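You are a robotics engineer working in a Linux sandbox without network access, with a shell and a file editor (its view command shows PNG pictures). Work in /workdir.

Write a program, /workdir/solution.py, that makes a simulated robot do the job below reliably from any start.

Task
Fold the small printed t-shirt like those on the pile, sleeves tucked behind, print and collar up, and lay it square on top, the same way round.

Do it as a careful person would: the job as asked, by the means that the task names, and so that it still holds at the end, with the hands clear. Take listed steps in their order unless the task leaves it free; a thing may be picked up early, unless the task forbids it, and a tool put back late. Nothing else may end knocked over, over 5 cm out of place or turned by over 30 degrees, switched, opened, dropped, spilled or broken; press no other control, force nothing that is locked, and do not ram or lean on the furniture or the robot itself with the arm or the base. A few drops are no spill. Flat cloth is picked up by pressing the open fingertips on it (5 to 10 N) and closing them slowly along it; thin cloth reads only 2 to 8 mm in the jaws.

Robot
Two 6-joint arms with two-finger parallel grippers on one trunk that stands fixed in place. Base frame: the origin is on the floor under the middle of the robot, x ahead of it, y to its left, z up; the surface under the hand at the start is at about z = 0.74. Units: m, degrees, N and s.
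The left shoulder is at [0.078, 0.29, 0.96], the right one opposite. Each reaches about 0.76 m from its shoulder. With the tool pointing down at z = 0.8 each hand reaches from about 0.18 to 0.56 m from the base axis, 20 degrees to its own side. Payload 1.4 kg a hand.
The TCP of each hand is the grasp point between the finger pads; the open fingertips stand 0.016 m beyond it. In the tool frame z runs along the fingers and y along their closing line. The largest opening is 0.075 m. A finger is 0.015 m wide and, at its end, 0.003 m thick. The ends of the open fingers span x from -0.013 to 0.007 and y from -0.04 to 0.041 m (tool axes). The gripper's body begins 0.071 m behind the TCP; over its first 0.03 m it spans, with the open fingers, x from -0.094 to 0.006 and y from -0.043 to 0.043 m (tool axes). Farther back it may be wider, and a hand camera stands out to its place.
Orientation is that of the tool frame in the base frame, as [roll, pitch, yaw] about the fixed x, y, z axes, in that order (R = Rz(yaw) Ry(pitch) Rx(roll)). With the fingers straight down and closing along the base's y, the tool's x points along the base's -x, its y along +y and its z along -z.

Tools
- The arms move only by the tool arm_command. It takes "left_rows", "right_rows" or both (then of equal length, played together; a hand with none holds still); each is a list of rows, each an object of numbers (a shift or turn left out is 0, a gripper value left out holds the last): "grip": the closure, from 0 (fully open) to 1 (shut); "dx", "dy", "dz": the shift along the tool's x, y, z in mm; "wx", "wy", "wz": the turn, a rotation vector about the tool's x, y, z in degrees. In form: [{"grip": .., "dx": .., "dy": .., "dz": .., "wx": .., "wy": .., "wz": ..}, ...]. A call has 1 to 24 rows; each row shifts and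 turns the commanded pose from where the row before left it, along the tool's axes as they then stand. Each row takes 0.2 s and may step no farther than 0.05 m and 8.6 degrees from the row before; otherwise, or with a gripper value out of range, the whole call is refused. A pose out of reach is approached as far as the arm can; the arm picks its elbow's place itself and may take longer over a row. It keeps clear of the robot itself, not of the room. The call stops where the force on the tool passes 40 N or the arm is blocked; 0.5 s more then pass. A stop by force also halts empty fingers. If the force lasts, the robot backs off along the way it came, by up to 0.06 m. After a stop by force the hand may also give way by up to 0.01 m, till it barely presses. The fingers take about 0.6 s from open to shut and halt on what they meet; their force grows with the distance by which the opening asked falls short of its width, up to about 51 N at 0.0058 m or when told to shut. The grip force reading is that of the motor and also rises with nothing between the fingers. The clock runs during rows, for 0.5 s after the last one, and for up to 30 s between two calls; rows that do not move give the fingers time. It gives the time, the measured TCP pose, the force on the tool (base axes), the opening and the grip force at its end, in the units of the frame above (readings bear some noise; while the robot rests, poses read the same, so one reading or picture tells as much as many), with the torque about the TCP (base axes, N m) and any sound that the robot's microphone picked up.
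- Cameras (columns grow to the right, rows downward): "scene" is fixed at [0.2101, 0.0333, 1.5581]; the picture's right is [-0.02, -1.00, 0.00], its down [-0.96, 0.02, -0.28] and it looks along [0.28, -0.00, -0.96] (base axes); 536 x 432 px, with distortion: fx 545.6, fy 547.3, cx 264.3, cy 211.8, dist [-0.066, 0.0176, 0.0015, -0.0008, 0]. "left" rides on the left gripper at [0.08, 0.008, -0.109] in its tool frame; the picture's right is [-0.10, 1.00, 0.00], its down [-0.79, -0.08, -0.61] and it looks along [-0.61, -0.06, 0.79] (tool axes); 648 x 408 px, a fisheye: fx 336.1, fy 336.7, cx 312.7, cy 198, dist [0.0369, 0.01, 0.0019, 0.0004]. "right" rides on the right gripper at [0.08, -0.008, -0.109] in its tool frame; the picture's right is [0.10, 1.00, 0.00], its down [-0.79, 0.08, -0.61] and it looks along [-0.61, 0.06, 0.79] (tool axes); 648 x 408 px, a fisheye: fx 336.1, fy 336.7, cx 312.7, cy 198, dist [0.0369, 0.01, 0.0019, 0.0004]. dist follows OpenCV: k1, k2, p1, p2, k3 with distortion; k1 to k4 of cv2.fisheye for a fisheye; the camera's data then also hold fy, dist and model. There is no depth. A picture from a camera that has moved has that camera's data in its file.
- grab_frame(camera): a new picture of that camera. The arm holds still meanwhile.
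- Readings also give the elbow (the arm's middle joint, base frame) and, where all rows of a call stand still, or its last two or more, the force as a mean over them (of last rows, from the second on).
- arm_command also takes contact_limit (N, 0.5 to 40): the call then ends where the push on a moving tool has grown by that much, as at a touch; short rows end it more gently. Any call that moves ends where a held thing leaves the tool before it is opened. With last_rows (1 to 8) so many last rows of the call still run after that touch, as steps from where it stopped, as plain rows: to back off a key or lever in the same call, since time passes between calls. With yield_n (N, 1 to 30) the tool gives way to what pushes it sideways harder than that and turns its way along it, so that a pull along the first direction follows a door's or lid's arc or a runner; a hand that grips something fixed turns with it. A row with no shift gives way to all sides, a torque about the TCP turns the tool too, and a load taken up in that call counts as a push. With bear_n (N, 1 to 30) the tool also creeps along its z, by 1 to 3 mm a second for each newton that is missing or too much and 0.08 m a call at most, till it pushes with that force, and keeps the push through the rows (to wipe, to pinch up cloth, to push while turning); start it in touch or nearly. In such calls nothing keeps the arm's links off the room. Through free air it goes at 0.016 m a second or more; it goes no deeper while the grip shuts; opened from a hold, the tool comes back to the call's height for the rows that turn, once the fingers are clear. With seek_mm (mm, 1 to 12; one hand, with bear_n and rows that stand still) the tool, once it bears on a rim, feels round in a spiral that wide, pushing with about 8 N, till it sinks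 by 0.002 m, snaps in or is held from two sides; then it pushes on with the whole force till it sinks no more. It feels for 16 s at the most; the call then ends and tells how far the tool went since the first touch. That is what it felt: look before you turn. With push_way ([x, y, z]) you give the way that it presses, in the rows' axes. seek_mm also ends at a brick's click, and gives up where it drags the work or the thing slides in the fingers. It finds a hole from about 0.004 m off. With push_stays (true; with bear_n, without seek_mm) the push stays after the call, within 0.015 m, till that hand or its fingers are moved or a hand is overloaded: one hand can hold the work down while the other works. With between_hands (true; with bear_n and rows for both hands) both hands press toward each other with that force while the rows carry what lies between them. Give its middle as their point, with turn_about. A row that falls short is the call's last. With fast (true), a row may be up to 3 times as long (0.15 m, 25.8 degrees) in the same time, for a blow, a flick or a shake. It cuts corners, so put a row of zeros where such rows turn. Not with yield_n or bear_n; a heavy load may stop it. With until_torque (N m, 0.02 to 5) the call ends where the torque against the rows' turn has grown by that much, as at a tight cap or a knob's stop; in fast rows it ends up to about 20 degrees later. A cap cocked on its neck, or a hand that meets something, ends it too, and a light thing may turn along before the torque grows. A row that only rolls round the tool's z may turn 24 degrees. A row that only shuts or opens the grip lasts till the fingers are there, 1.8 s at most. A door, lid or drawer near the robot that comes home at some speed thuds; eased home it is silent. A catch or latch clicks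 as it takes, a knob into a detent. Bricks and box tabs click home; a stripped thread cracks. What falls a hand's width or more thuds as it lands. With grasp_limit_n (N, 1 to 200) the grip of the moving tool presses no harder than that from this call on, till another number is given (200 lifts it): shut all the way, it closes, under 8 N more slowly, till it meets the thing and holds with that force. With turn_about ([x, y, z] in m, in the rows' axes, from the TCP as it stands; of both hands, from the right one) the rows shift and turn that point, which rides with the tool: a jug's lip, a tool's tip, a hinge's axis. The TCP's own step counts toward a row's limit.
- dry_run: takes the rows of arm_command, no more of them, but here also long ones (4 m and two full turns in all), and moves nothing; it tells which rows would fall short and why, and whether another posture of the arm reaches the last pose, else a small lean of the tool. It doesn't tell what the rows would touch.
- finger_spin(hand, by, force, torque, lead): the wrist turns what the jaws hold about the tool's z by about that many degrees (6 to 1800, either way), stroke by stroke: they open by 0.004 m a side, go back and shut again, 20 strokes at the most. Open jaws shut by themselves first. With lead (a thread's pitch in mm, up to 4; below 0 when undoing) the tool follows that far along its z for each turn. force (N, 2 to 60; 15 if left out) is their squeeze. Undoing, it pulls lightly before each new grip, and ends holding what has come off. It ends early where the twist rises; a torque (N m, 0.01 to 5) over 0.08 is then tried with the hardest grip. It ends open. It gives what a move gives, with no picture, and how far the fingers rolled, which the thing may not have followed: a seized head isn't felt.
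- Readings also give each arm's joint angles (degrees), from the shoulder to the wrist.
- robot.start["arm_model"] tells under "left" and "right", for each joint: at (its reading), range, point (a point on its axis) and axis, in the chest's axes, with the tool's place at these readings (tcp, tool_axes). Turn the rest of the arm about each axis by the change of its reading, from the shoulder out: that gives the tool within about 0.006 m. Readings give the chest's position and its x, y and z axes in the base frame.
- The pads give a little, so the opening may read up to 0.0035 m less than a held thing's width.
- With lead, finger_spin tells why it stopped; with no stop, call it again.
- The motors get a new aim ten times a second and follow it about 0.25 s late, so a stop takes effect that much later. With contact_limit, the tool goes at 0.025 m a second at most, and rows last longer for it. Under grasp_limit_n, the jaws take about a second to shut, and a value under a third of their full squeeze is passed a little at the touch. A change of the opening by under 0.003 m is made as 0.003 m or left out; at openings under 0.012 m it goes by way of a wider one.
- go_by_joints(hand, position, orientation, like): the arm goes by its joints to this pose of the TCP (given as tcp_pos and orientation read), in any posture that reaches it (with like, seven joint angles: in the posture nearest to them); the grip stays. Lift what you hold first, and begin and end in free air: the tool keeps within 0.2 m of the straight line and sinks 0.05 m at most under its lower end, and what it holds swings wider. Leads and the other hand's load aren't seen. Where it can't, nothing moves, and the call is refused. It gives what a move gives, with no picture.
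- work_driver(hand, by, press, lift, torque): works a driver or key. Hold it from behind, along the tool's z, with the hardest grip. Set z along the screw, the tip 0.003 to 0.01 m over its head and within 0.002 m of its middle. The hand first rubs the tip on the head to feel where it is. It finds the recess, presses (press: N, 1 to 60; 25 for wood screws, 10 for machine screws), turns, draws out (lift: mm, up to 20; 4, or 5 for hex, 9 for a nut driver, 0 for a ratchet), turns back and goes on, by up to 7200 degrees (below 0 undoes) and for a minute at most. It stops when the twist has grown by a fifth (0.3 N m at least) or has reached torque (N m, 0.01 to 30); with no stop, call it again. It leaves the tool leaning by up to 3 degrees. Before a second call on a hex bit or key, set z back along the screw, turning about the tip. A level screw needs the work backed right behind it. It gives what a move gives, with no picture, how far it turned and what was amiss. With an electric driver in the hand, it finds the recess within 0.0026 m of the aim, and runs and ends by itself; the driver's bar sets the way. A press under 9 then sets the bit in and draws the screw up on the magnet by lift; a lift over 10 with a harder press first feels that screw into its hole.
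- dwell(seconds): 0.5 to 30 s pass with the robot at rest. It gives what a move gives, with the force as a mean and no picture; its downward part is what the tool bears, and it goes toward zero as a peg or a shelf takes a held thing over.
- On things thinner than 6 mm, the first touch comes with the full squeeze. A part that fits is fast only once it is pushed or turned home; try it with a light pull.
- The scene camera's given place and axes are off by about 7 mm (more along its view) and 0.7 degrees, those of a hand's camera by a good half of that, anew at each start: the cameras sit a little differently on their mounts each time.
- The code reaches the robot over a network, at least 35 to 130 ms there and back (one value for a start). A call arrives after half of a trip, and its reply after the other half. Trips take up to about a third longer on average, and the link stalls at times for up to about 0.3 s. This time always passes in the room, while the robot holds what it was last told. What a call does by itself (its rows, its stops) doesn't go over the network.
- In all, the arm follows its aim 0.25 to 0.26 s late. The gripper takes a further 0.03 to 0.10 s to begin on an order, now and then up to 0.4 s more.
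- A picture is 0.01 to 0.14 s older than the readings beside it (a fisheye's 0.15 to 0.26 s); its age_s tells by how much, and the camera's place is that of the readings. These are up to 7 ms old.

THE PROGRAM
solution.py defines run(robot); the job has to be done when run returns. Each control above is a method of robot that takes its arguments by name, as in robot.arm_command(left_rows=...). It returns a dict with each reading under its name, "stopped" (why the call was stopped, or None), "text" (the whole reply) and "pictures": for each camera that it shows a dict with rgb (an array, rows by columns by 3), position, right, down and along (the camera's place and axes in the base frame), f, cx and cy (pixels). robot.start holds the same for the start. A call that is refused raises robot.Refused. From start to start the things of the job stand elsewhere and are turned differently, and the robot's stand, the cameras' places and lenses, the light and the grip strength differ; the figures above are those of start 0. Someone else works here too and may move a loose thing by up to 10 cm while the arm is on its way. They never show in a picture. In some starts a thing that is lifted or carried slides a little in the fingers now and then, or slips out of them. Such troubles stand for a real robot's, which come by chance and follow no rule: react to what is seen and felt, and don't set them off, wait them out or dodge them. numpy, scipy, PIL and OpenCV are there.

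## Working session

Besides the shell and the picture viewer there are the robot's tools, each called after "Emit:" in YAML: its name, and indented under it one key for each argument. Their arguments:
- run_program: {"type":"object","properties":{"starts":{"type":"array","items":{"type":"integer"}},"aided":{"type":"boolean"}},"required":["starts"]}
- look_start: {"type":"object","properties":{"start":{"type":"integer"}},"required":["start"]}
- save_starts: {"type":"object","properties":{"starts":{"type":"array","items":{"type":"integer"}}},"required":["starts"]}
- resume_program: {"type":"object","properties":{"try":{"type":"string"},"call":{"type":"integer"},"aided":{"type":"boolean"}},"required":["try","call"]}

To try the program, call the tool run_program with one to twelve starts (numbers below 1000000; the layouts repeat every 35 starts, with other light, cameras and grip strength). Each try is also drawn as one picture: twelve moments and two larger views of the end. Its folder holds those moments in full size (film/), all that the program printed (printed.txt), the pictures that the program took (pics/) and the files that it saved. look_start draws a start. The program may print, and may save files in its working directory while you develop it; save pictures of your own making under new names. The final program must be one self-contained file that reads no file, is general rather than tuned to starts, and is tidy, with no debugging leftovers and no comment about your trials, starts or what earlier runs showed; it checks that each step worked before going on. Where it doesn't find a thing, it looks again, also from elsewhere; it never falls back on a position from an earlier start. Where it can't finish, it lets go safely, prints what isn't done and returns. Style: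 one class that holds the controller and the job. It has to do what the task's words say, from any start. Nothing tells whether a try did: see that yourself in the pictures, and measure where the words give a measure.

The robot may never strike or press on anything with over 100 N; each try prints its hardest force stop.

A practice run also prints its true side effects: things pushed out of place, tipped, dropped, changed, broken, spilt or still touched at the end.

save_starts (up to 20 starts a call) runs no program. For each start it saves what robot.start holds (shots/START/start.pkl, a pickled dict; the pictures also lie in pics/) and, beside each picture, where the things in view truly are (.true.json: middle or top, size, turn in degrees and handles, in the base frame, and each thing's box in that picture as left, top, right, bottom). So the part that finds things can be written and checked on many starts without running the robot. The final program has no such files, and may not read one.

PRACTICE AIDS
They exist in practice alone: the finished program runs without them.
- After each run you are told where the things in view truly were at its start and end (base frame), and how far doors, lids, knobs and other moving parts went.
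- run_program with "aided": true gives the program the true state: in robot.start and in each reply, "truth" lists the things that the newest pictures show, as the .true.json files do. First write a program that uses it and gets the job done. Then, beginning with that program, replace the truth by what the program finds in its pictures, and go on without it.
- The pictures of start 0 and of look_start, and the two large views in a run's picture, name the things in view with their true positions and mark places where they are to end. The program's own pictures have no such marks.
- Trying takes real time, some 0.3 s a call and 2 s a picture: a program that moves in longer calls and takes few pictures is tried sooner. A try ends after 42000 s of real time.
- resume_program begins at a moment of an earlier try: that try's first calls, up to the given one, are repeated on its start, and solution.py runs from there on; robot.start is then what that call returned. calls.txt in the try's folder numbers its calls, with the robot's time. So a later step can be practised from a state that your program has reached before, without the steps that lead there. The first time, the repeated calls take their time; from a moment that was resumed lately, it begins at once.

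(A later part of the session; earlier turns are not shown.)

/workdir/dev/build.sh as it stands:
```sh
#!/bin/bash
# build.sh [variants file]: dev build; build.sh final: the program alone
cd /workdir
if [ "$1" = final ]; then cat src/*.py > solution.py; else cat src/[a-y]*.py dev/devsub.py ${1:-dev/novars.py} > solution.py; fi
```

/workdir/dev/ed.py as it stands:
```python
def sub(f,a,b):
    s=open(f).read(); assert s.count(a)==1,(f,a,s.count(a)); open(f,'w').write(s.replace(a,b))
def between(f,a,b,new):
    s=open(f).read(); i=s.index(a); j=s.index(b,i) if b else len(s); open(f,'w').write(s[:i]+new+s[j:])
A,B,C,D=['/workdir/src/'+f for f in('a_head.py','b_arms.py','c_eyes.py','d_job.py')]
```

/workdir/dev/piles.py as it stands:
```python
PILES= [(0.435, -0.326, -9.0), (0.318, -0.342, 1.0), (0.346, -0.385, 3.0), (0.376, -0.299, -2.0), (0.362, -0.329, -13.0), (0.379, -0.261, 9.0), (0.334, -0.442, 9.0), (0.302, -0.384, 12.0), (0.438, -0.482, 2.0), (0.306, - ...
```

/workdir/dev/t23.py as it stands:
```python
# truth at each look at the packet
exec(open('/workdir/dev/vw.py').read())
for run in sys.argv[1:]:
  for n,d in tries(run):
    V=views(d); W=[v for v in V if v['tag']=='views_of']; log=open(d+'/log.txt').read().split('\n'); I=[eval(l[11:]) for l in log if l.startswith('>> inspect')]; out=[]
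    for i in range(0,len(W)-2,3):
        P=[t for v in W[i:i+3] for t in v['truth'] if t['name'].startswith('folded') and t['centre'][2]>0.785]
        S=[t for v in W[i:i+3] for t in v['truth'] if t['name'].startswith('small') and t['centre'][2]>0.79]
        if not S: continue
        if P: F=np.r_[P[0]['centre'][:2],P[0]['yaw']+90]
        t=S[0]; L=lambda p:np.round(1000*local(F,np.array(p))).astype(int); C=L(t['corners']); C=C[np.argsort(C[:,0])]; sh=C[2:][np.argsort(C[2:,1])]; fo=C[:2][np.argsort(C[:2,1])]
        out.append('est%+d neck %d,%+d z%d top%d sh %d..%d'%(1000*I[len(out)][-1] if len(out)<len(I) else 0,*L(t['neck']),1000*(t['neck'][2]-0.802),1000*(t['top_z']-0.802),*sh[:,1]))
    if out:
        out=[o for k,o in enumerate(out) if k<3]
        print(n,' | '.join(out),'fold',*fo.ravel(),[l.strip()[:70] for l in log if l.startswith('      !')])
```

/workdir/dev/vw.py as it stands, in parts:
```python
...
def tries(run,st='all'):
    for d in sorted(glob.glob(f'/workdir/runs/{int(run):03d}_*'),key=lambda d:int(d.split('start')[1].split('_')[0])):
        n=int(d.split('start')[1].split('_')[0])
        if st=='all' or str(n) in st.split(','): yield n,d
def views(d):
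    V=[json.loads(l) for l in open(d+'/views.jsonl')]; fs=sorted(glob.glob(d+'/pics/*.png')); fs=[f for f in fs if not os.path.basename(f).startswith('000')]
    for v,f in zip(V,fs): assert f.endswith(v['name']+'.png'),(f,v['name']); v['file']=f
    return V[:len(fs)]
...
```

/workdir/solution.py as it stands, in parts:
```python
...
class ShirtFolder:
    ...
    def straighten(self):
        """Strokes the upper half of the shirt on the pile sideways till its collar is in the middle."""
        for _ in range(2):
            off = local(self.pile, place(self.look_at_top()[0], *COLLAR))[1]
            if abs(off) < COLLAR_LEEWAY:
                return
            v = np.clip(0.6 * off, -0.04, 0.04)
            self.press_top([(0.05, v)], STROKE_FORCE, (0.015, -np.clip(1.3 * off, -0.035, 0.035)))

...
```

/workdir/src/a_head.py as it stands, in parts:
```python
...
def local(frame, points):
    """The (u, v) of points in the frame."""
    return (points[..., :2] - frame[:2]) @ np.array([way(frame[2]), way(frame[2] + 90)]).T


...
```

```bash
cd /workdir; python3 dev/t15.py 32; python3 dev/t23.py 32 2>&1 | cut -c1-200 | head -40; for d in runs/032_*; do echo $d; grep '>> find_pile\|>> find_strip' $d/log.txt | cut -c4-110; done; python3 dev/ev.py 32 all f | cut -c1-330;  python3 -c "
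import cv2,numpy as np
a=cv2.imread('dev/sheet.png');cv2.imwrite('/tmp/a.png',np.vstack([a[:,:930],a[:,930:]]))"
```

```text
32  22   12    0    1    6   83   41    5   20   12  -14  101  701  =>    1    2  193    3  102
32  57   12   -1    4    2   82   43    5   19   10  -14   95  697  =>    5    7  157    5  104
32  92    8   -3    4    4   84   41    6   19   12  -14   95  705  =>    1   -8  169    8  123
32 127    9   -2   11    9   83   41    6   18   11  -14   96  701  =>    9    2  183   12  112
32 162   20   -2    9    5   84   42    6   20   11  -14   94  700  =>    9    2  205    9   97
32 512   16   -1    6    4   84   41    6   19   11  -14   97  705  =>    9    4  170    6  108
       neck0 midv  dz   du  tiltL tiltR pitL pitR yawL yawR  gap reach => neckv neckz shw shmid necku
22 est+0 neck 97,+4 z2 top42 sh -84..101 | est-5 neck 101,+2 z2 top30 sh -93..100 | est-3 neck 101,+2 z2 top30 sh -93..100 fold -106 -73 -112 74 []
57 est+1 neck 98,+5 z13 top51 sh -62..77 | est-3 neck 102,+7 z6 top37 sh -71..86 | est+0 neck 102,+7 z6 top37 sh -71..86 fold -88 -88 -104 78 []
92 est+15 neck 102,+9 z2 top47 sh -66..101 | est-4 neck 122,-5 z-6 top41 sh -59..86 | est+1 neck 121,+3 z-6 top33 sh -76..94 fold -86 -89 -101 70 []
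127 est+15 neck 102,+18 z10 top48 sh -66..109 | est+4 neck 111,+11 z3 top44 sh -70..106 | est+10 neck 109,+13 z2 top35 sh -75..106 fold -99 -85 -103 76 []
162 est+12 neck 84,+23 z2 top48 sh -84..122 | est+4 neck 90,+15 z2 top45 sh -89..116 | est+2 neck 94,+13 z2 top34 sh -91..116 fold -107 -77 -114 78 []
512 est+13 neck 91,+19 z5 top49 sh -72..100 | est+5 neck 105,+9 z4 top42 sh -74..89 | est+7 neck 108,+10 z4 top33 sh -77..93 fold -101 -80 -93 88 []
runs/032_start127
find_pile [0.4708, -0.3351, -3.0142] 0.808
find_strip [0.2346, 0.0593, -17.3758] [175.0, 174.0, 173.0, 171.0, 166.0, 165.0]
find_pile [0.4712, -0.3356, -3.4679] 0.8073
find_pile [0.4357, -0.2297, -3.598] 0.8046
find_strip [0.2348, 0.0593, -17.6138] [175.0, 175.0, 175.0, 174.0, 169.0, 167.0]
runs/032_start162
find_pile [0.4685, -0.3376, -3.6606] 0.8076
find_strip [0.2347, 0.0606, -18.8285] [183.0, 180.0, 175.0, 170.0, 167.0, 164.0]
find_pile [0.4717, -0.3368, -3.2897] 0.8074
find_pile [0.4365, -0.2295, -2.8742] 0.807
find_strip [0.2348, 0.0604, -19.4916] [182.0, 179.0, 175.0, 177.0, 177.0, 161.0]
runs/032_start22
find_pile [0.471, -0.337, -3.2824] 0.8081
find_strip [0.226, 0.0559, -17.722] [173.0, 168.0, 166.0, 164.0, 161.0, 161.0]
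find_pile [0.4727, -0.3361, -2.5615] 0.8075
find_pile [0.4372, -0.2305, -3.1125] 0.8061
find_strip [0.2259, 0.0557, -18.1134] [173.0, 168.0, 168.0, 171.0, 170.0, 161.0]
runs/032_start512
find_pile [0.4703, -0.3361, -3.352] 0.8066
find_strip [0.2304, 0.0649, -19.0856] [177.0, 174.0, 171.0, 168.0, 162.0, 161.0]
find_pile [0.47, -0.3363, -3.0271] 0.8069
find_pile [0.4351, -0.236, -3.9166] 0.8049
find_strip [0.231, 0.0663, -20.0616] [177.0, 174.0, 171.0, 173.0, 172.0, 171.0]
runs/032_start57
find_pile [0.4729, -0.3369, -3.0963] 0.8054
find_strip [0.2329, 0.0591, -16.7034] [178.0, 173.0, 170.0, 169.0, 164.0, 164.0]
find_pile [0.4726, -0.3372, -2.7486] 0.8058
find_pile [0.4332, -0.229, -2.7705] 0.8031
find_strip [0.2336, 0.0589, -16.9581] [178.0, 172.0, 172.0, 171.0, 167.0, 166.0]
runs/032_start92
find_pile [0.471, -0.3384, -3.3909] 0.8072
find_strip [0.2265, 0.0704, -21.1596] [179.0, 178.0, 175.0, 174.0, 170.0, 166.0]
find_pile [0.4715, -0.3388, -3.686] 0.8066
find_pile [0.4367, -0.2334, -3.9363] 0.8055
find_strip [0.2258, 0.0696, -20.9352] [178.0, 178.0, 175.0, 174.0, 170.0, 163.0]
22 {} 3.5/74.9 3.5/3.2 3.2/2.6 4.8/5.8 ['[173,168,168,171,170,161]'] ['[0.0093,-0.0009,-5.9562,0.0046,-0.0002]', '[0.0018,-0.0046,-7.2937,0.0001,-0.0053]', '[0.0028,-0.0029,-6.708,0.0003,-0.003]', '[-0.0096,-0.0027,-11.2171,0.059,-0.0076]'] []
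57 {} 3.8/- 3.7/3.4 3.0/2.6 5.8/5.3 ['[178,172,172,171,167,166]'] ['[0.0163,-0.0038,-1.7442,0.0,0.0014]', '[0.0084,-0.0071,-2.9479,0.0,-0.0031]', '[0.0098,-0.005,-2.4046,0.0,-0.0005]', '[0.0003,-0.0002,-4.205,0.0058,0.0024]'] []
92 {} 2.9/74.9 2.9/2.9 3.2/2.6 5.4/5.4 ['[178,178,175,174,170,163]'] ['[0.0161,0.0063,2.3181,0.0,0.0157]', '[0.0221,-0.0069,-4.2084,0.0031,-0.0044]', '[0.0246,-0.0034,-1.7136,0.0,0.0018]', '[0.0251,-0.0013,-0.9019,0.0,0.0047]', '[0.0143,0.0021,-2.9505,0.0036,0.006]'] []
127 {} 3.2/- 3.1/2.7 4.2/2.7 5.7/4.7 ['[175,175,175,174,169,167]'] ['[0.0131,0.0066,1.6805,0.0022,0.0154]', '[0.0132,-0.0005,-1.6626,0.0,0.0047]', '[0.0125,0.0033,-0.1809,0.0,0.0102]', '[0.0132,0.005,-0.0482,0.0,0.0119]', '[0.0015,0.0109,-2.6736,0.0114,0.0151]'] []
162 {} 3.1/- 3.1/2.8 3.1/2.5 4.5/4.2 ['[182,179,175,177,177,161]'] ['[0.0079,0.0053,0.3529,0.0172,0.0127]', '[0.0027,0.0007,-3.4318,0.0091,0.0041]', '[0.0013,0.0011,-5.5444,0.0088,0.0022]', '[0.0024,0.0026,-5.5141,0.0106,0.0038]', '[-0.0017,0.0041,-7.6163,0.0123,0.0031]'] []
512 {} 2.9/74.9 2.9/3.1 3.1/2.4 5.8/5.5 ['[177,174,171,173,172,171]'] ['[0.0109,0.0068,-0.2913,0.0034,0.0135]', '[0.0086,0.0006,-2.1612,0.0,0.0053]', '[0.0114,0.0022,-1.9245,0.0,0.0072]', '[0.0127,0.0038,-1.3725,0.0,0.0094]', '[0.0026,0.0054,-2.9281,0.0035,0.0093]'] []
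```

View /tmp/a.png

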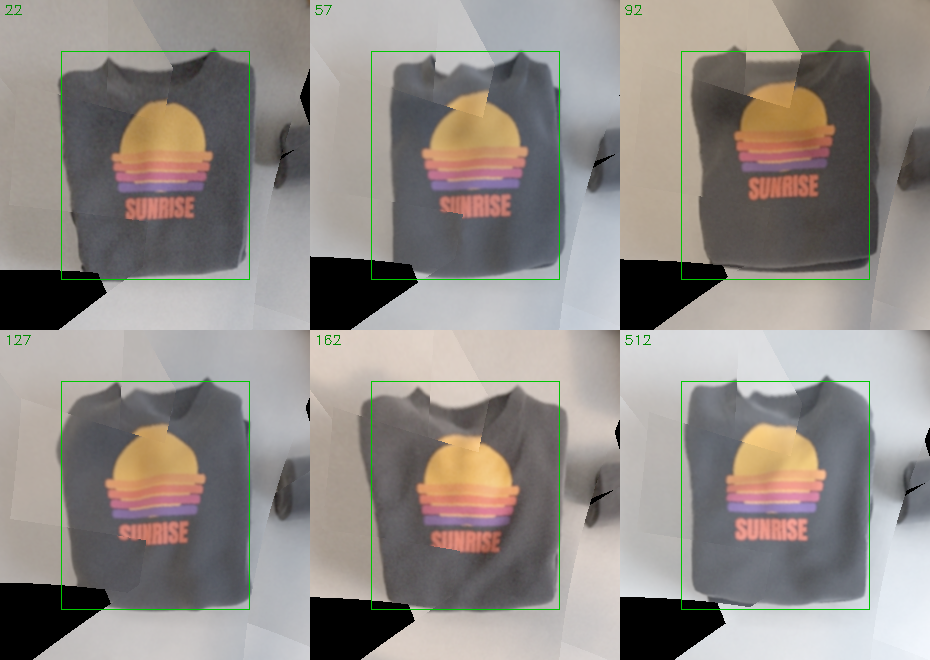

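```bash
cd /workdir; cat > dev/t27.py <<'E'
# neck's u before and after a straightening stroke, against the print's measured u
exec(open('/workdir/dev/vw.py').read())
A=[]
for run in sys.argv[1:]:
  for n,d in tries(run):
    V=[json.loads(l) for l in open(d+'/views.jsonl')]; L=open(d+'/log.txt').read().split('\n')
    I=[np.array(eval(l[11:]))*1000 for l in L if l.startswith('>> inspect')]
    W=[v for v in V if v['tag']=='views_of']; W=W[len(W)-3*len(I):]; N=[]
    for i in range(len(I)):
        T=[t for v in W[3*i:3*i+3] for t in v['truth']]; S=[t for t in T if t['name'].startswith('small')]; P=[p for p in T if p['name'].startswith('folded') and p['centre'][2]>0.785]
        if not S or not P: N.append(None); continue
        N.append(1000*local(np.r_[P[0]['centre'][:2],P[0]['yaw']+90],np.array(S[0]['neck'])))
    if not I or N[0] is None: continue
    st=abs(I[0][4])>12; A.append((I[0][0],N[0][0],N[-1][0] if N[-1] is not None else np.nan,st))
    if st: print(run,n,'mark u %.0f off %.0f'%(I[0][0],I[0][4]),[None if x is None else x.round().astype(int).tolist() for x in N])
A=np.array(A,float); print('fit',np.polyfit(A[:,0],A[:,1],1),np.corrcoef(A[:,0],A[:,1])[0,1],'mark',A[:,0].mean(),A[:,0].std())
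for k in 0,1: B=A[A[:,3]==k]; print(k,len(B),'neck first',B[:,1].mean().round(),B[:,1].std().round(),'last',np.nanmean(B[:,2]).round(),np.nanstd(B[:,2]).round())
E
python3 dev/t27.py 27 28 29 32
```

```text
Traceback (most recent call last):
  File "/workdir/dev/t27.py", line 14, in <module>
    st=abs(I[0][4])>12; A.append((I[0][0],N[0][0],N[-1][0] if N[-1] is not None else np.nan,st))
           ~~~~^^^
IndexError: index 4 is out of bounds for axis 0 with size 4
```

```bash
cd /workdir; python3 dev/t27.py 28 29 32
```

```text
28 6 mark u 4 off -17 [[95, -13], [109, -1], [110, -3], [110, -3], [111, -2]]
28 13 mark u 2 off 32 [[89, 23], [105, 10], [109, 11]]
28 22 mark u 8 off 12 [[99, -2], [88, 4], [89, -9], [89, -9], [90, -10]]
29 20 mark u 16 off 22 [[103, 26], [113, 10], [114, 12], [114, 12], [114, 10]]
29 25 mark u 10 off 22 [[101, 14], [112, 2], [111, 4], [111, 4], [112, 4]]
29 127 mark u 15 off 30 [[87, 35], [88, 12], [94, 15], [94, 15], [95, 13]]
32 92 mark u 16 off 16 [[102, 9], [122, -5], [121, 3], [121, 3], [123, 1]]
32 127 mark u 13 off 15 [[102, 18], [111, 11], [109, 13], [109, 13], [112, 9]]
32 162 mark u 8 off 13 [[84, 23], [90, 15], [94, 13], [94, 13], [97, 9]]
32 512 mark u 11 off 14 [[91, 19], [105, 9], [108, 10], [108, 10], [108, 9]]
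fit [ 0.837 88.564] 0.6604493178545201 mark 11.303333333333335 5.7789551150897704
0 20 neck first 99.0 7.0 last 101.0 8.0
1 10 neck first 95.0 7.0 last 107.0 9.0
```

```bash
cd /workdir; python3 - <<'E'
import sys; sys.path.insert(0,'dev')
from ed import *
sub(D,"STROKE_FORCE, (0.015, -np.clip","STROKE_FORCE, (0.01, -np.clip")
E
dev/build.sh final; python3 -m py_compile solution.py; awk 'length>120' solution.py | wc -l; diff solution_030.py solution.py; grep -n 'open(\|truth\|import' solution.py
```

```text
0
69a70,71
> # Where (x) a far pile is brought, and how slanted a push from its side may be.
> PILE_X, SLANT = 0.425, 0.5
904,905c906,907
<     def slide_pile(self, by):
<         """Pushes the pile sideways along the table, toward its left if `by` is positive."""
---
>     def slide_pile(self, forward, by):
>         """Pushes the pile from its side, by so much toward its left and, as far as friction allows, forward."""
907c909,910
<             return dict({hand: (np.r_[place(self.pile, -0.018, v - toward * FOLDED_WIDTH / 2), z], axes)}, **more)
---
>             u = slant * (v - toward * FOLDED_WIDTH / 3) - 0.015
>             return dict({hand: (np.r_[place(self.pile, u, v - toward * FOLDED_WIDTH / 2), z], axes)}, **more)
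909c912
<         hand, toward = hand_for(self.pile), np.sign(by)
---
>         hand, toward, slant = hand_for(self.pile), np.sign(by), np.clip(forward / by, -SLANT, SLANT)
916c919
<         self.pile = shifted(self.pile, 0, by)
---
>         self.pile = shifted(self.pile, slant * by, by)
919c922
<         """How far to its left the pile has to be slid for the other side's hand to carry as far as its far edge."""
---
>         """The shift (u, v) that brings the pile's far edge within reach of both hands."""
921,922c924,926
<         for by in np.arange(0, 0.25, 0.005):
<             farthest = place(self.pile, FOLDED_LENGTH / 2 + 0.01, (FOLD_PINCH + by) * SIDE[hand])
---
>         forward = PILE_X - self.pile[0] if self.pile[0] > PILE_X + 0.02 else 0.0
>         for by in np.arange(-forward / SLANT, 0.25, 0.005):
>             farthest = place(self.pile, forward + FOLDED_LENGTH / 2 + 0.01, (FOLD_PINCH + by) * SIDE[hand])
924c928
<                 return by * SIDE[hand] if by > 0.012 else 0.0
---
>                 return (forward, by * SIDE[hand]) if by > 0.012 else (0.0, 0.0)
950c954
<             for pile, room in ((self.pile, 0.06), (shifted(self.pile, 0, self.slide_needed()), 0.04)):
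---
>             for pile, room in ((self.pile, 0.06), (shifted(self.pile, *self.slide_needed()), 0.04)):
965c969
<             if self.slide_needed():
---
>             if any(self.slide_needed()):
967c971
<                 self.slide_pile(self.slide_needed())
---
>                 self.slide_pile(*self.slide_needed())
978c982
<             self.press_top([(0.05, v)], STROKE_FORCE, (0.015, -np.clip(1.3 * off, -0.035, 0.035)))
---
>             self.press_top([(0.05, v)], STROKE_FORCE, (0.01, -np.clip(1.3 * off, -0.035, 0.035)))
996,997c1000,1001
<             by = local(self.pile, self.home)[1]
<             self.slide_pile(by + 0.006 * np.sign(by))
---
>             forward, by = local(self.pile, self.home)
>             self.slide_pile(forward, by + np.copysign(0.006, by))
999c1003
<             if abs(local(self.pile, self.home)[1]) < 0.025:
---
>             if (np.abs(local(self.pile, self.home)) < [0.04, 0.025]).all():
12:import contextlib
13:import functools
14:import itertools
15:import re
17:import cv2
18:import numpy as np
19:from scipy import ndimage
20:from scipy.spatial.transform import Rotation
```

Emit:
run_program:
  starts: [524,525,526,527,528,529,530,531,532,533,534,547]
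  aided: false

```text
start 524: the program ran to its end; ended at 240 s after 118 calls; force stops 0; side effects: none; picture: runs/033_start524/film.png
truly, at the start (base frame, m): small printed t-shirt middle [0.448, 0.024, 0.742], its own corners (two of the hem, then the upper outer ends) [[0.221, 0.196, 0.742], [0.212, -0.137, 0.742], [0.557, -0.231, 0.743], [0.569, 0.273, 0.743]], the middle of its top edge [0.651, 0.019, 0.742], 100% lying open; folded printed t-shirt middle [0.311, -0.337, 0.792], turned -84.0 degrees; folded printed t-shirt middle [0.318, -0.338, 0.771], turned -82.0 degrees; folded printed t-shirt middle [0.323, -0.333, 0.75], turned -85.0 degrees
truly, at the end (base frame, m): small printed t-shirt middle [0.297, -0.335, 0.815], its own corners (two of the hem, then the upper outer ends) [[0.381, -0.301, 0.806], [0.412, -0.391, 0.815], [0.323, -0.327, 0.814], [0.373, -0.361, 0.81]], the middle of its top edge [0.406, -0.334, 0.804], 27% lying open; folded printed t-shirt middle [0.311, -0.337, 0.792], turned -84.0 degrees; folded printed t-shirt middle [0.318, -0.338, 0.771], turned -82.0 degrees; folded printed t-shirt middle [0.323, -0.333, 0.75], turned -85.0 degrees; banded t-shirt roll middle [0.422, -0.598, 0.76], turned -89.0 degrees
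truly, parts that move: brown carton left bottom flap turns from 90 (shut) to 0 (open) degrees: 0 at the start, 0 to 0 on the way, 0 at the end
The shirt lies folded on the pile.

start 525: the program ran to its end; ended at 284 s after 139 calls; force stops 0; side effects: none; picture: runs/033_start525/film.png
truly, at the start (base frame, m): small printed t-shirt middle [0.454, 0.096, 0.742], its own corners (two of the hem, then the upper outer ends) [[0.226, 0.268, 0.742], [0.219, -0.065, 0.742], [0.563, -0.159, 0.743], [0.574, 0.346, 0.743]], the middle of its top edge [0.657, 0.092, 0.742], 100% lying open; folded printed t-shirt middle [0.435, -0.326, 0.792], turned -99.0 degrees; folded printed t-shirt middle [0.438, -0.339, 0.771], turned -98.0 degrees; folded printed t-shirt middle [0.444, -0.335, 0.75], turned -101.0 degrees
truly, at the end (base frame, m): small printed t-shirt middle [0.43, -0.321, 0.816], its own corners (two of the hem, then the upper outer ends) [[0.503, -0.319, 0.804], [0.511, -0.387, 0.811], [0.449, -0.342, 0.821], [0.495, -0.353, 0.815]], the middle of its top edge [0.533, -0.342, 0.804], 27% lying open; folded printed t-shirt middle [0.439, -0.321, 0.792], turned -101.0 degrees; folded printed t-shirt middle [0.44, -0.332, 0.771], turned -99.0 degrees; folded printed t-shirt middle [0.445, -0.334, 0.75], turned -99.0 degrees; banded t-shirt roll middle [0.472, -0.548, 0.76], turned -89.0 degrees
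truly, parts that move: brown carton left bottom flap turns from 90 (shut) to 0 (open) degrees: 0 at the start, 0 to 0 on the way, 0 at the end; brown carton front bottom flap turns from 90 (shut) to 0 (open) degrees: 0 at the start, 0 to 0 on the way, 0 at the end; brown carton left wall turns from 90 (shut) to 0 (open) degrees: 2 at the start, 2 to 2 on the way, 2 at the end; brown carton left top flap turns from 90 (shut) to 0 (open) degrees: 0 at the start, 0 to 0 on the way, 0 at the end; brown carton front top flap turns from 90 (shut) to 0 (open) degrees: 0 at the start, 0 to 0 on the way, 0 at the end
The shirt lies folded on the pile.

start 526: the program ran to its end; ended at 229 s after 121 calls; force stops 0; side effects: none; picture: runs/033_start526/film.png
truly, at the start (base frame, m): small printed t-shirt middle [0.448, 0.034, 0.742], its own corners (two of the hem, then the upper outer ends) [[0.245, 0.235, 0.742], [0.193, -0.094, 0.742], [0.522, -0.233, 0.743], [0.6, 0.265, 0.743]], the middle of its top edge [0.648, 0.002, 0.742], 100% lying open; folded printed t-shirt middle [0.318, -0.342, 0.792], turned -89.0 degrees; folded printed t-shirt middle [0.324, -0.348, 0.771], turned -88.0 degrees; folded printed t-shirt middle [0.327, -0.344, 0.75], turned -91.0 degrees
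truly, at the end (base frame, m): small printed t-shirt middle [0.306, -0.336, 0.814], its own corners (two of the hem, then the upper outer ends) [[0.372, -0.28, 0.808], [0.381, -0.394, 0.811], [0.337, -0.325, 0.807], [0.383, -0.29, 0.803]], the middle of its top edge [0.418, -0.35, 0.804], 30% lying open; folded printed t-shirt middle [0.318, -0.342, 0.792], turned -89.0 degrees; folded printed t-shirt middle [0.324, -0.348, 0.771], turned -88.0 degrees; folded printed t-shirt middle [0.327, -0.344, 0.75], turned -91.0 degrees; banded t-shirt roll middle [0.422, -0.598, 0.76], turned -89.0 degrees
truly, parts that move: brown carton left bottom flap turns from 90 (shut) to 0 (open) degrees: 0 at the start, 0 to 0 on the way, 0 at the end; brown carton left wall turns from 90 (shut) to 0 (open) degrees: 2 at the start, 2 to 2 on the way, 2 at the end
The shirt lies folded on the pile.

start 527: the program ran to its end; ended at 214 s after 118 calls; force stops 0; side effects: none; picture: runs/033_start527/film.png
truly, at the start (base frame, m): small printed t-shirt middle [0.513, 0.005, 0.742], its own corners (two of the hem, then the upper outer ends) [[0.289, 0.182, 0.742], [0.274, -0.151, 0.742], [0.616, -0.252, 0.743], [0.639, 0.252, 0.743]], the middle of its top edge [0.716, -0.004, 0.742], 100% lying open; folded printed t-shirt middle [0.346, -0.385, 0.792], turned -87.0 degrees; folded printed t-shirt middle [0.353, -0.388, 0.771], turned -86.0 degrees; folded printed t-shirt middle [0.358, -0.384, 0.75], turned -89.0 degrees
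truly, at the end (base frame, m): small printed t-shirt middle [0.331, -0.38, 0.816], its own corners (two of the hem, then the upper outer ends) [[0.394, -0.347, 0.804], [0.421, -0.423, 0.807], [0.372, -0.413, 0.819], [0.4, -0.364, 0.809]], the middle of its top edge [0.442, -0.371, 0.813], 26% lying open; folded printed t-shirt middle [0.346, -0.385, 0.792], turned -87.0 degrees; folded printed t-shirt middle [0.353, -0.388, 0.771], turned -86.0 degrees; folded printed t-shirt middle [0.358, -0.384, 0.75], turned -89.0 degrees; banded t-shirt roll middle [0.422, -0.598, 0.76], turned -89.0 degrees
truly, parts that move: brown carton left bottom flap turns from 90 (shut) to 0 (open) degrees: 0 at the start, 0 to 0 on the way, 0 at the end; brown carton left wall turns from 90 (shut) to 0 (open) degrees: 2 at the start, 2 to 2 on the way, 2 at the end; brown carton front bottom flap turns from 90 (shut) to 0 (open) degrees: 0 at the start, 0 to 0 on the way, 0 at the end; brown carton left top flap turns from 90 (shut) to 0 (open) degrees: 0 at the start, 0 to 0 on the way, 0 at the end
The shirt lies folded on the pile.

start 528: the program ran to its end; ended at 238 s after 128 calls; force stops 0; side effects: none; picture: runs/033_start528/film.png
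truly, at the start (base frame, m): small printed t-shirt middle [0.493, 0.085, 0.742], its own corners (two of the hem, then the upper outer ends) [[0.253, 0.238, 0.742], [0.271, -0.094, 0.742], [0.621, -0.161, 0.743], [0.594, 0.343, 0.743]], the middle of its top edge [0.696, 0.096, 0.742], 100% lying open; folded printed t-shirt middle [0.376, -0.299, 0.792], turned -92.0 degrees; folded printed t-shirt middle [0.38, -0.307, 0.771], turned -91.0 degrees; folded printed t-shirt middle [0.385, -0.303, 0.75], turned -94.0 degrees
truly, at the end (base frame, m): small printed t-shirt middle [0.367, -0.3, 0.815], its own corners (two of the hem, then the upper outer ends) [[0.439, -0.272, 0.807], [0.439, -0.358, 0.804], [0.41, -0.321, 0.814], [0.438, -0.296, 0.805]], the middle of its top edge [0.482, -0.306, 0.804], 28% lying open; folded printed t-shirt middle [0.376, -0.299, 0.792], turned -92.0 degrees; folded printed t-shirt middle [0.38, -0.307, 0.771], turned -91.0 degrees; folded printed t-shirt middle [0.385, -0.303, 0.75], turned -94.0 degrees; banded t-shirt roll middle [0.472, -0.548, 0.76], turned -89.0 degrees
truly, parts that move: brown carton left bottom flap turns from 90 (shut) to 0 (open) degrees: 0 at the start, 0 to 0 on the way, 0 at the end; brown carton left wall turns from 90 (shut) to 0 (open) degrees: 2 at the start, 2 to 2 on the way, 2 at the end; brown carton front bottom flap turns from 90 (shut) to 0 (open) degrees: 0 at the start, 0 to 0 on the way, 0 at the end
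The shirt lies folded on the pile.

start 529: the program ran to its end; ended at 209 s after 111 calls; force stops 0; side effects: none; picture: runs/033_start529/film.png
truly, at the start (base frame, m): small printed t-shirt middle [0.432, 0.071, 0.742], its own corners (two of the hem, then the upper outer ends) [[0.212, 0.252, 0.742], [0.19, -0.08, 0.742], [0.529, -0.189, 0.743], [0.564, 0.315, 0.743]], the middle of its top edge [0.635, 0.057, 0.742], 100% lying open; folded printed t-shirt middle [0.362, -0.329, 0.792], turned -103.0 degrees; folded printed t-shirt middle [0.363, -0.343, 0.771], turned -102.0 degrees; folded printed t-shirt middle [0.37, -0.337, 0.75], turned -104.0 degrees
truly, at the end (base frame, m): small printed t-shirt middle [0.357, -0.328, 0.816], its own corners (two of the hem, then the upper outer ends) [[0.416, -0.322, 0.804], [0.43, -0.399, 0.806], [0.383, -0.31, 0.815], [0.423, -0.358, 0.812]], the middle of its top edge [0.465, -0.363, 0.807], 27% lying open; folded printed t-shirt middle [0.362, -0.329, 0.792], turned -103.0 degrees; folded printed t-shirt middle [0.363, -0.343, 0.771], turned -102.0 degrees; folded printed t-shirt middle [0.37, -0.337, 0.75], turned -104.0 degrees; banded t-shirt roll middle [0.422, -0.548, 0.76], turned -89.0 degrees; brown carton left bottom flap middle [0.43, -0.73, 0.748], turned to 0.0 degrees (shut 90.0, open 0.0)
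truly, parts that move: brown carton left bottom flap turns from 90 (shut) to 0 (open) degrees: 0 at the start, 0 to 0 on the way, 0 at the end; brown carton left wall turns from 90 (shut) to 0 (open) degrees: 2 at the start, 2 to 2 on the way, 2 at the end; brown carton front bottom flap turns from 90 (shut) to 0 (open) degrees: 0 at the start, 0 to 0 on the way, 0 at the end; brown carton left top flap turns from 90 (shut) to 0 (open) degrees: 0 at the start, 0 to 0 on the way, 0 at the end
The shirt lies folded on the pile.

start 530: the program ran to its end; ended at 212 s after 106 calls; force stops 0; side effects: none; picture: runs/033_start530/film.png
truly, at the start (base frame, m): small printed t-shirt middle [0.455, 0.147, 0.742], its own corners (two of the hem, then the upper outer ends) [[0.23, 0.322, 0.742], [0.217, -0.011, 0.742], [0.56, -0.11, 0.743], [0.579, 0.394, 0.743]], the middle of its top edge [0.658, 0.139, 0.742], 100% lying open; folded printed t-shirt middle [0.379, -0.261, 0.792], turned -81.0 degrees; folded printed t-shirt middle [0.386, -0.262, 0.771], turned -80.0 degrees; folded printed t-shirt middle [0.39, -0.255, 0.75], turned -83.0 degrees
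truly, at the end (base frame, m): small printed t-shirt middle [0.37, -0.259, 0.815], its own corners (two of the hem, then the upper outer ends) [[0.454, -0.231, 0.814], [0.472, -0.296, 0.811], [0.393, -0.259, 0.823], [0.442, -0.262, 0.812]], the middle of its top edge [0.477, -0.234, 0.807], 27% lying open; folded printed t-shirt middle [0.379, -0.261, 0.792], turned -81.0 degrees; folded printed t-shirt middle [0.385, -0.262, 0.771], turned -80.0 degrees; folded printed t-shirt middle [0.39, -0.255, 0.75], turned -83.0 degrees; banded t-shirt roll middle [0.472, -0.498, 0.76], turned -89.0 degrees; brown carton left bottom flap middle [0.48, -0.68, 0.748], turned to 0.0 degrees (shut 90.0, open 0.0); brown carton front bottom flap middle [0.476, -0.71, 0.742], turned to 0.0 degrees (shut 90.0, open 0.0)
truly, parts that move: brown carton left bottom flap turns from 90 (shut) to 0 (open) degrees: 0 at the start, 0 to 0 on the way, 0 at the end; brown carton front bottom flap turns from 90 (shut) to 0 (open) degrees: 0 at the start, 0 to 0 on the way, 0 at the end; brown carton left wall turns from 90 (shut) to 0 (open) degrees: 2 at the start, 2 to 2 on the way, 2 at the end
The shirt lies folded on the pile.

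start 531: the program ran to its end; ended at 269 s after 139 calls; force stops 0; side effects: none; picture: runs/033_start531/film.png
truly, at the start (base frame, m): small printed t-shirt middle [0.481, 0.003, 0.742], its own corners (two of the hem, then the upper outer ends) [[0.251, 0.171, 0.742], [0.248, -0.162, 0.742], [0.594, -0.25, 0.743], [0.598, 0.254, 0.743]], the middle of its top edge [0.684, 0.002, 0.742], 100% lying open; folded printed t-shirt middle [0.334, -0.442, 0.792], turned -81.0 degrees; folded printed t-shirt middle [0.34, -0.443, 0.771], turned -80.0 degrees; folded printed t-shirt middle [0.345, -0.436, 0.75], turned -83.0 degrees
truly, at the end (base frame, m): small printed t-shirt middle [0.316, -0.446, 0.814], its own corners (two of the hem, then the upper outer ends) [[0.39, -0.389, 0.808], [0.408, -0.513, 0.811], [0.363, -0.487, 0.808], [0.393, -0.437, 0.807]], the middle of its top edge [0.432, -0.439, 0.804], 31% lying open; folded printed t-shirt middle [0.333, -0.444, 0.792], turned -81.0 degrees; folded printed t-shirt middle [0.339, -0.442, 0.771], turned -79.0 degrees; folded printed t-shirt middle [0.344, -0.441, 0.75], turned -81.0 degrees; banded t-shirt roll middle [0.422, -0.648, 0.76], turned -89.0 degrees
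truly, parts that move: brown carton left bottom flap turns from 90 (shut) to 0 (open) degrees: 0 at the start, 0 to 0 on the way, 0 at the end; brown carton front bottom flap turns from 90 (shut) to 0 (open) degrees: 0 at the start, 0 to 0 on the way, 0 at the end; brown carton left wall turns from 90 (shut) to 0 (open) degrees: 2 at the start, 2 to 2 on the way, 2 at the end; brown carton left top flap turns from 90 (shut) to 0 (open) degrees: 0 at the start, 0 to 0 on the way, 0 at the end; brown carton front top flap turns from 90 (shut) to 0 (open) degrees: 0 at the start, 0 to 0 on the way, 0 at the end
The shirt lies folded on the pile.

start 532: the program ran to its end; ended at 242 s after 121 calls; force stops 0; side effects: none; picture: runs/033_start532/film.png
truly, at the start (base frame, m): small printed t-shirt middle [0.469, 0.03, 0.742], its own corners (two of the hem, then the upper outer ends) [[0.229, 0.185, 0.742], [0.246, -0.148, 0.742], [0.596, -0.216, 0.743], [0.571, 0.288, 0.743]], the middle of its top edge [0.672, 0.041, 0.742], 100% lying open; folded printed t-shirt middle [0.302, -0.384, 0.792], turned -78.0 degrees; folded printed t-shirt middle [0.309, -0.386, 0.771], turned -77.0 degrees; folded printed t-shirt middle [0.313, -0.378, 0.75], turned -79.0 degrees
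truly, at the end (base frame, m): small printed t-shirt middle [0.294, -0.377, 0.815], its own corners (two of the hem, then the upper outer ends) [[0.364, -0.325, 0.809], [0.388, -0.398, 0.809], [0.314, -0.341, 0.814], [0.376, -0.373, 0.806]], the middle of its top edge [0.41, -0.361, 0.804], 29% lying open; folded printed t-shirt middle [0.302, -0.384, 0.792], turned -78.0 degrees; folded printed t-shirt middle [0.309, -0.386, 0.771], turned -77.0 degrees; folded printed t-shirt middle [0.313, -0.378, 0.75], turned -79.0 degrees; banded t-shirt roll middle [0.422, -0.598, 0.76], turned -89.0 degrees
truly, parts that move: brown carton left bottom flap turns from 90 (shut) to 0 (open) degrees: 0 at the start, 0 to 0 on the way, 0 at the end; brown carton front bottom flap turns from 90 (shut) to 0 (open) degrees: 0 at the start, 0 to 0 on the way, 0 at the end; brown carton left wall turns from 90 (shut) to 0 (open) degrees: 2 at the start, 2 to 2 on the way, 2 at the end
The shirt lies folded on the pile.

start 533: the program ran to its end; ended at 292 s after 142 calls; force stops 0; side effects: none; picture: runs/033_start533/film.png
truly, at the start (base frame, m): small printed t-shirt middle [0.445, -0.07, 0.742], its own corners (two of the hem, then the upper outer ends) [[0.204, 0.082, 0.742], [0.225, -0.25, 0.742], [0.575, -0.314, 0.743], [0.544, 0.189, 0.743]], the middle of its top edge [0.648, -0.057, 0.742], 100% lying open; folded printed t-shirt middle [0.438, -0.482, 0.792], turned -88.0 degrees; folded printed t-shirt middle [0.445, -0.487, 0.771], turned -87.0 degrees; folded printed t-shirt middle [0.448, -0.483, 0.75], turned -90.0 degrees; banded t-shirt roll middle [0.422, -0.698, 0.76], turned -89.0 degrees
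truly, at the end (base frame, m): small printed t-shirt middle [0.441, -0.481, 0.817], its own corners (two of the hem, then the upper outer ends) [[0.508, -0.48, 0.811], [0.529, -0.513, 0.818], [0.508, -0.457, 0.821], [0.483, -0.498, 0.817]], the middle of its top edge [0.556, -0.47, 0.804], 28% lying open; folded printed t-shirt middle [0.447, -0.482, 0.792], turned -87.0 degrees; folded printed t-shirt middle [0.453, -0.48, 0.771], turned -86.0 degrees; folded printed t-shirt middle [0.456, -0.477, 0.75], turned -85.0 degrees; banded t-shirt roll middle [0.422, -0.698, 0.76], turned -89.0 degrees
truly, parts that move: brown carton left bottom flap turns from 90 (shut) to 0 (open) degrees: 0 at the start, 0 to 0 on the way, 0 at the end; brown carton left wall turns from 90 (shut) to 0 (open) degrees: 2 at the start, 2 to 2 on the way, 2 at the end; brown carton front bottom flap turns from 90 (shut) to 0 (open) degrees: 0 at the start, 0 to 0 on the way, 0 at the end; brown carton left top flap turns from 90 (shut) to 0 (open) degrees: 0 at the start, 0 to 0 on the way, 0 at the end; brown carton front top flap turns from 90 (shut) to 0 (open) degrees: 0 at the start, 0 to 0 on the way, 0 at the end
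The shirt lies folded on the pile.

start 534: the program ran to its end; ended at 209 s after 107 calls; force stops 0; side effects: none; picture: runs/033_start534/film.png
truly, at the start (base frame, m): small printed t-shirt middle [0.441, 0.107, 0.742], its own corners (two of the hem, then the upper outer ends) [[0.22, 0.287, 0.742], [0.2, -0.046, 0.742], [0.541, -0.152, 0.743], [0.571, 0.352, 0.743]], the middle of its top edge [0.644, 0.095, 0.742], 100% lying open; folded printed t-shirt middle [0.306, -0.301, 0.792], turned -87.0 degrees; folded printed t-shirt middle [0.313, -0.304, 0.771], turned -85.0 degrees; folded printed t-shirt middle [0.318, -0.3, 0.75], turned -88.0 degrees
truly, at the end (base frame, m): small printed t-shirt middle [0.29, -0.294, 0.816], its own corners (two of the hem, then the upper outer ends) [[0.365, -0.259, 0.807], [0.387, -0.328, 0.813], [0.325, -0.316, 0.817], [0.349, -0.268, 0.808]], the middle of its top edge [0.395, -0.296, 0.804], 27% lying open; folded printed t-shirt middle [0.306, -0.301, 0.792], turned -87.0 degrees; folded printed t-shirt middle [0.313, -0.304, 0.771], turned -85.0 degrees; folded printed t-shirt middle [0.318, -0.3, 0.75], turned -88.0 degrees; banded t-shirt roll middle [0.422, -0.548, 0.76], turned -89.0 degrees; brown carton left bottom flap middle [0.43, -0.73, 0.748], turned to 0.0 degrees (shut 90.0, open 0.0)
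truly, parts that move: brown carton left bottom flap turns from 90 (shut) to 0 (open) degrees: 0 at the start, 0 to 0 on the way, 0 at the end; brown carton front bottom flap turns from 90 (shut) to 0 (open) degrees: 0 at the start, 0 to 0 on the way, 0 at the end; brown carton left wall turns from 90 (shut) to 0 (open) degrees: 2 at the start, 2 to 2 on the way, 2 at the end
The shirt lies folded on the pile.

start 547: the program ran to its end; ended at 311 s after 157 calls; force stops 0; side effects: none; picture: runs/033_start547/film.png
truly, at the start (base frame, m): small printed t-shirt middle [0.535, 0.067, 0.742], its own corners (two of the hem, then the upper outer ends) [[0.305, 0.235, 0.742], [0.302, -0.098, 0.742], [0.648, -0.186, 0.743], [0.652, 0.318, 0.743]], the middle of its top edge [0.738, 0.066, 0.742], 100% lying open; folded printed t-shirt middle [0.472, -0.33, 0.792], turned -94.0 degrees; folded printed t-shirt middle [0.475, -0.339, 0.771], turned -93.0 degrees; folded printed t-shirt middle [0.48, -0.336, 0.75], turned -96.0 degrees
truly, at the end (base frame, m): small printed t-shirt middle [0.45, -0.329, 0.815], its own corners (two of the hem, then the upper outer ends) [[0.527, -0.321, 0.805], [0.522, -0.374, 0.809], [0.49, -0.341, 0.825], [0.496, -0.319, 0.806]], the middle of its top edge [0.566, -0.338, 0.808], 27% lying open; folded printed t-shirt middle [0.462, -0.328, 0.792], turned -97.0 degrees; folded printed t-shirt middle [0.463, -0.335, 0.771], turned -96.0 degrees; folded printed t-shirt middle [0.469, -0.335, 0.75], turned -96.0 degrees; banded t-shirt roll middle [0.472, -0.548, 0.76], turned -89.0 degrees
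truly, parts that move: brown carton left bottom flap turns from 90 (shut) to 0 (open) degrees: 0 at the start, 0 to 0 on the way, 0 at the end; brown carton left wall turns from 90 (shut) to 0 (open) degrees: 2 at the start, 2 to 2 on the way, 2 at the end; brown carton front bottom flap turns from 90 (shut) to 0 (open) degrees: 0 at the start, 0 to 0 on the way, 0 at the end; brown carton left top flap turns from 90 (shut) to 0 (open) degrees: 0 at the start, 0 to 0 on the way, 0 at the end; brown carton front top flap turns from 90 (shut) to 0 (open) degrees: 0 at the start, 0 to 0 on the way, 0 at the end
The shirt lies folded on the pile.
```

```bash
cd /workdir; cat >> dev/ends.txt <<'E'
33 524 0.311 -0.337 -84  0.311 -0.337 -84  0.297 -0.335 0.815  0.406 -0.334 0.804
33 525 0.435 -0.326 -99  0.439 -0.321 -101  0.43 -0.321 0.816  0.533 -0.342 0.804
33 526 0.318 -0.342 -89  0.318 -0.342 -89  0.306 -0.336 0.814  0.418 -0.35 0.804
33 527 0.346 -0.385 -87  0.346 -0.385 -87  0.331 -0.38 0.816  0.442 -0.371 0.813
33 528 0.376 -0.299 -92  0.376 -0.299 -92  0.367 -0.3 0.815  0.482 -0.306 0.804
33 529 0.362 -0.329 -103  0.362 -0.329 -103  0.357 -0.328 0.816  0.465 -0.363 0.807
33 530 0.379 -0.261 -81  0.379 -0.261 -81  0.37 -0.259 0.815  0.477 -0.234 0.807
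33 531 0.334 -0.442 -81  0.333 -0.444 -81  0.316 -0.446 0.814  0.432 -0.439 0.804
33 532 0.302 -0.384 -78  0.302 -0.384 -78  0.294 -0.377 0.815  0.41 -0.361 0.804
33 533 0.438 -0.482 -88  0.447 -0.482 -87  0.441 -0.481 0.817  0.556 -0.47 0.804
33 534 0.306 -0.301 -87  0.306 -0.301 -87  0.29 -0.294 0.816  0.395 -0.296 0.804
33 547 0.472 -0.33 -94  0.462 -0.328 -97  0.45 -0.329 0.815  0.566 -0.338 0.808
E
python3 dev/fin.py 33 && cp dev/sheet.png /tmp/s33.png
```

```text
524 [True, True, True] u -164..104 v -89..155 size 269 x 244 widths [170. 173. 179. 183. 179.] true middle [-14.   3.] neck [95. -7.] pile moved 0
525 [True, True, True] u -114..103 v -154..94 size 218 x 249 widths [164. 169. 179. 244. 186.] true middle [-9. -2.] neck [96. -3.] pile moved 6
526 [True, True, True] u -164..107 v -100..155 size 272 x 255 widths [181. 189. 199. 195. 193.] true middle [-12.   6.] neck [100. -10.] pile moved 0
527 [True, True, True] u -120..102 v -84..99 size 223 x 184 widths [166. 171. 174. 180. 175.] true middle [-15.   6.] neck [97.  9.] pile moved 0
528 [True, True, True] u -119..112 v -103..96 size 232 x 200 widths [171. 174. 187. 195. 199.] true middle [-9. -1.] neck [106.  -3.] pile moved 0
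529 [True, True, True] u -109..111 v -93..97 size 221 x 191 widths [165. 168. 175. 183. 187.] true middle [-5. -0.] neck [108. -10.] pile moved 0
530 [True, True, True] u -113..107 v -85..100 size 221 x 186 widths [166. 172. 180. 184. 182.] true middle [-9.  3.] neck [101.  11.] pile moved 0
531 [True, True, True] u -123..109 v -154..99 size 233 x 254 widths [180. 195. 203. 254. 174.] true middle [-17.   1.] neck [ 99. -11.] pile moved 2
532 [True, True, True] u -164..117 v -85..155 size 282 x 240 widths [209. 179. 186. 186. 186.] true middle [-6.  9.] neck [110.   0.] pile moved 0
533 [True, True, True] u -117..112 v -97..99 size 230 x 197 widths [177. 170. 174. 186. 193.] true middle [-6.  1.] neck [109.   6.] pile moved 9
534 [True, True, True] u -164..103 v -125..155 size 268 x 280 widths [175. 172. 171. 177. 173.] true middle [-16.   8.] neck [89.  0.] pile moved 0
547 [True, True, True] u -118..106 v -95..91 size 225 x 187 widths [169. 168. 177. 180. 179.] true middle [-12.  -2.] neck [104.   3.] pile moved 10
```

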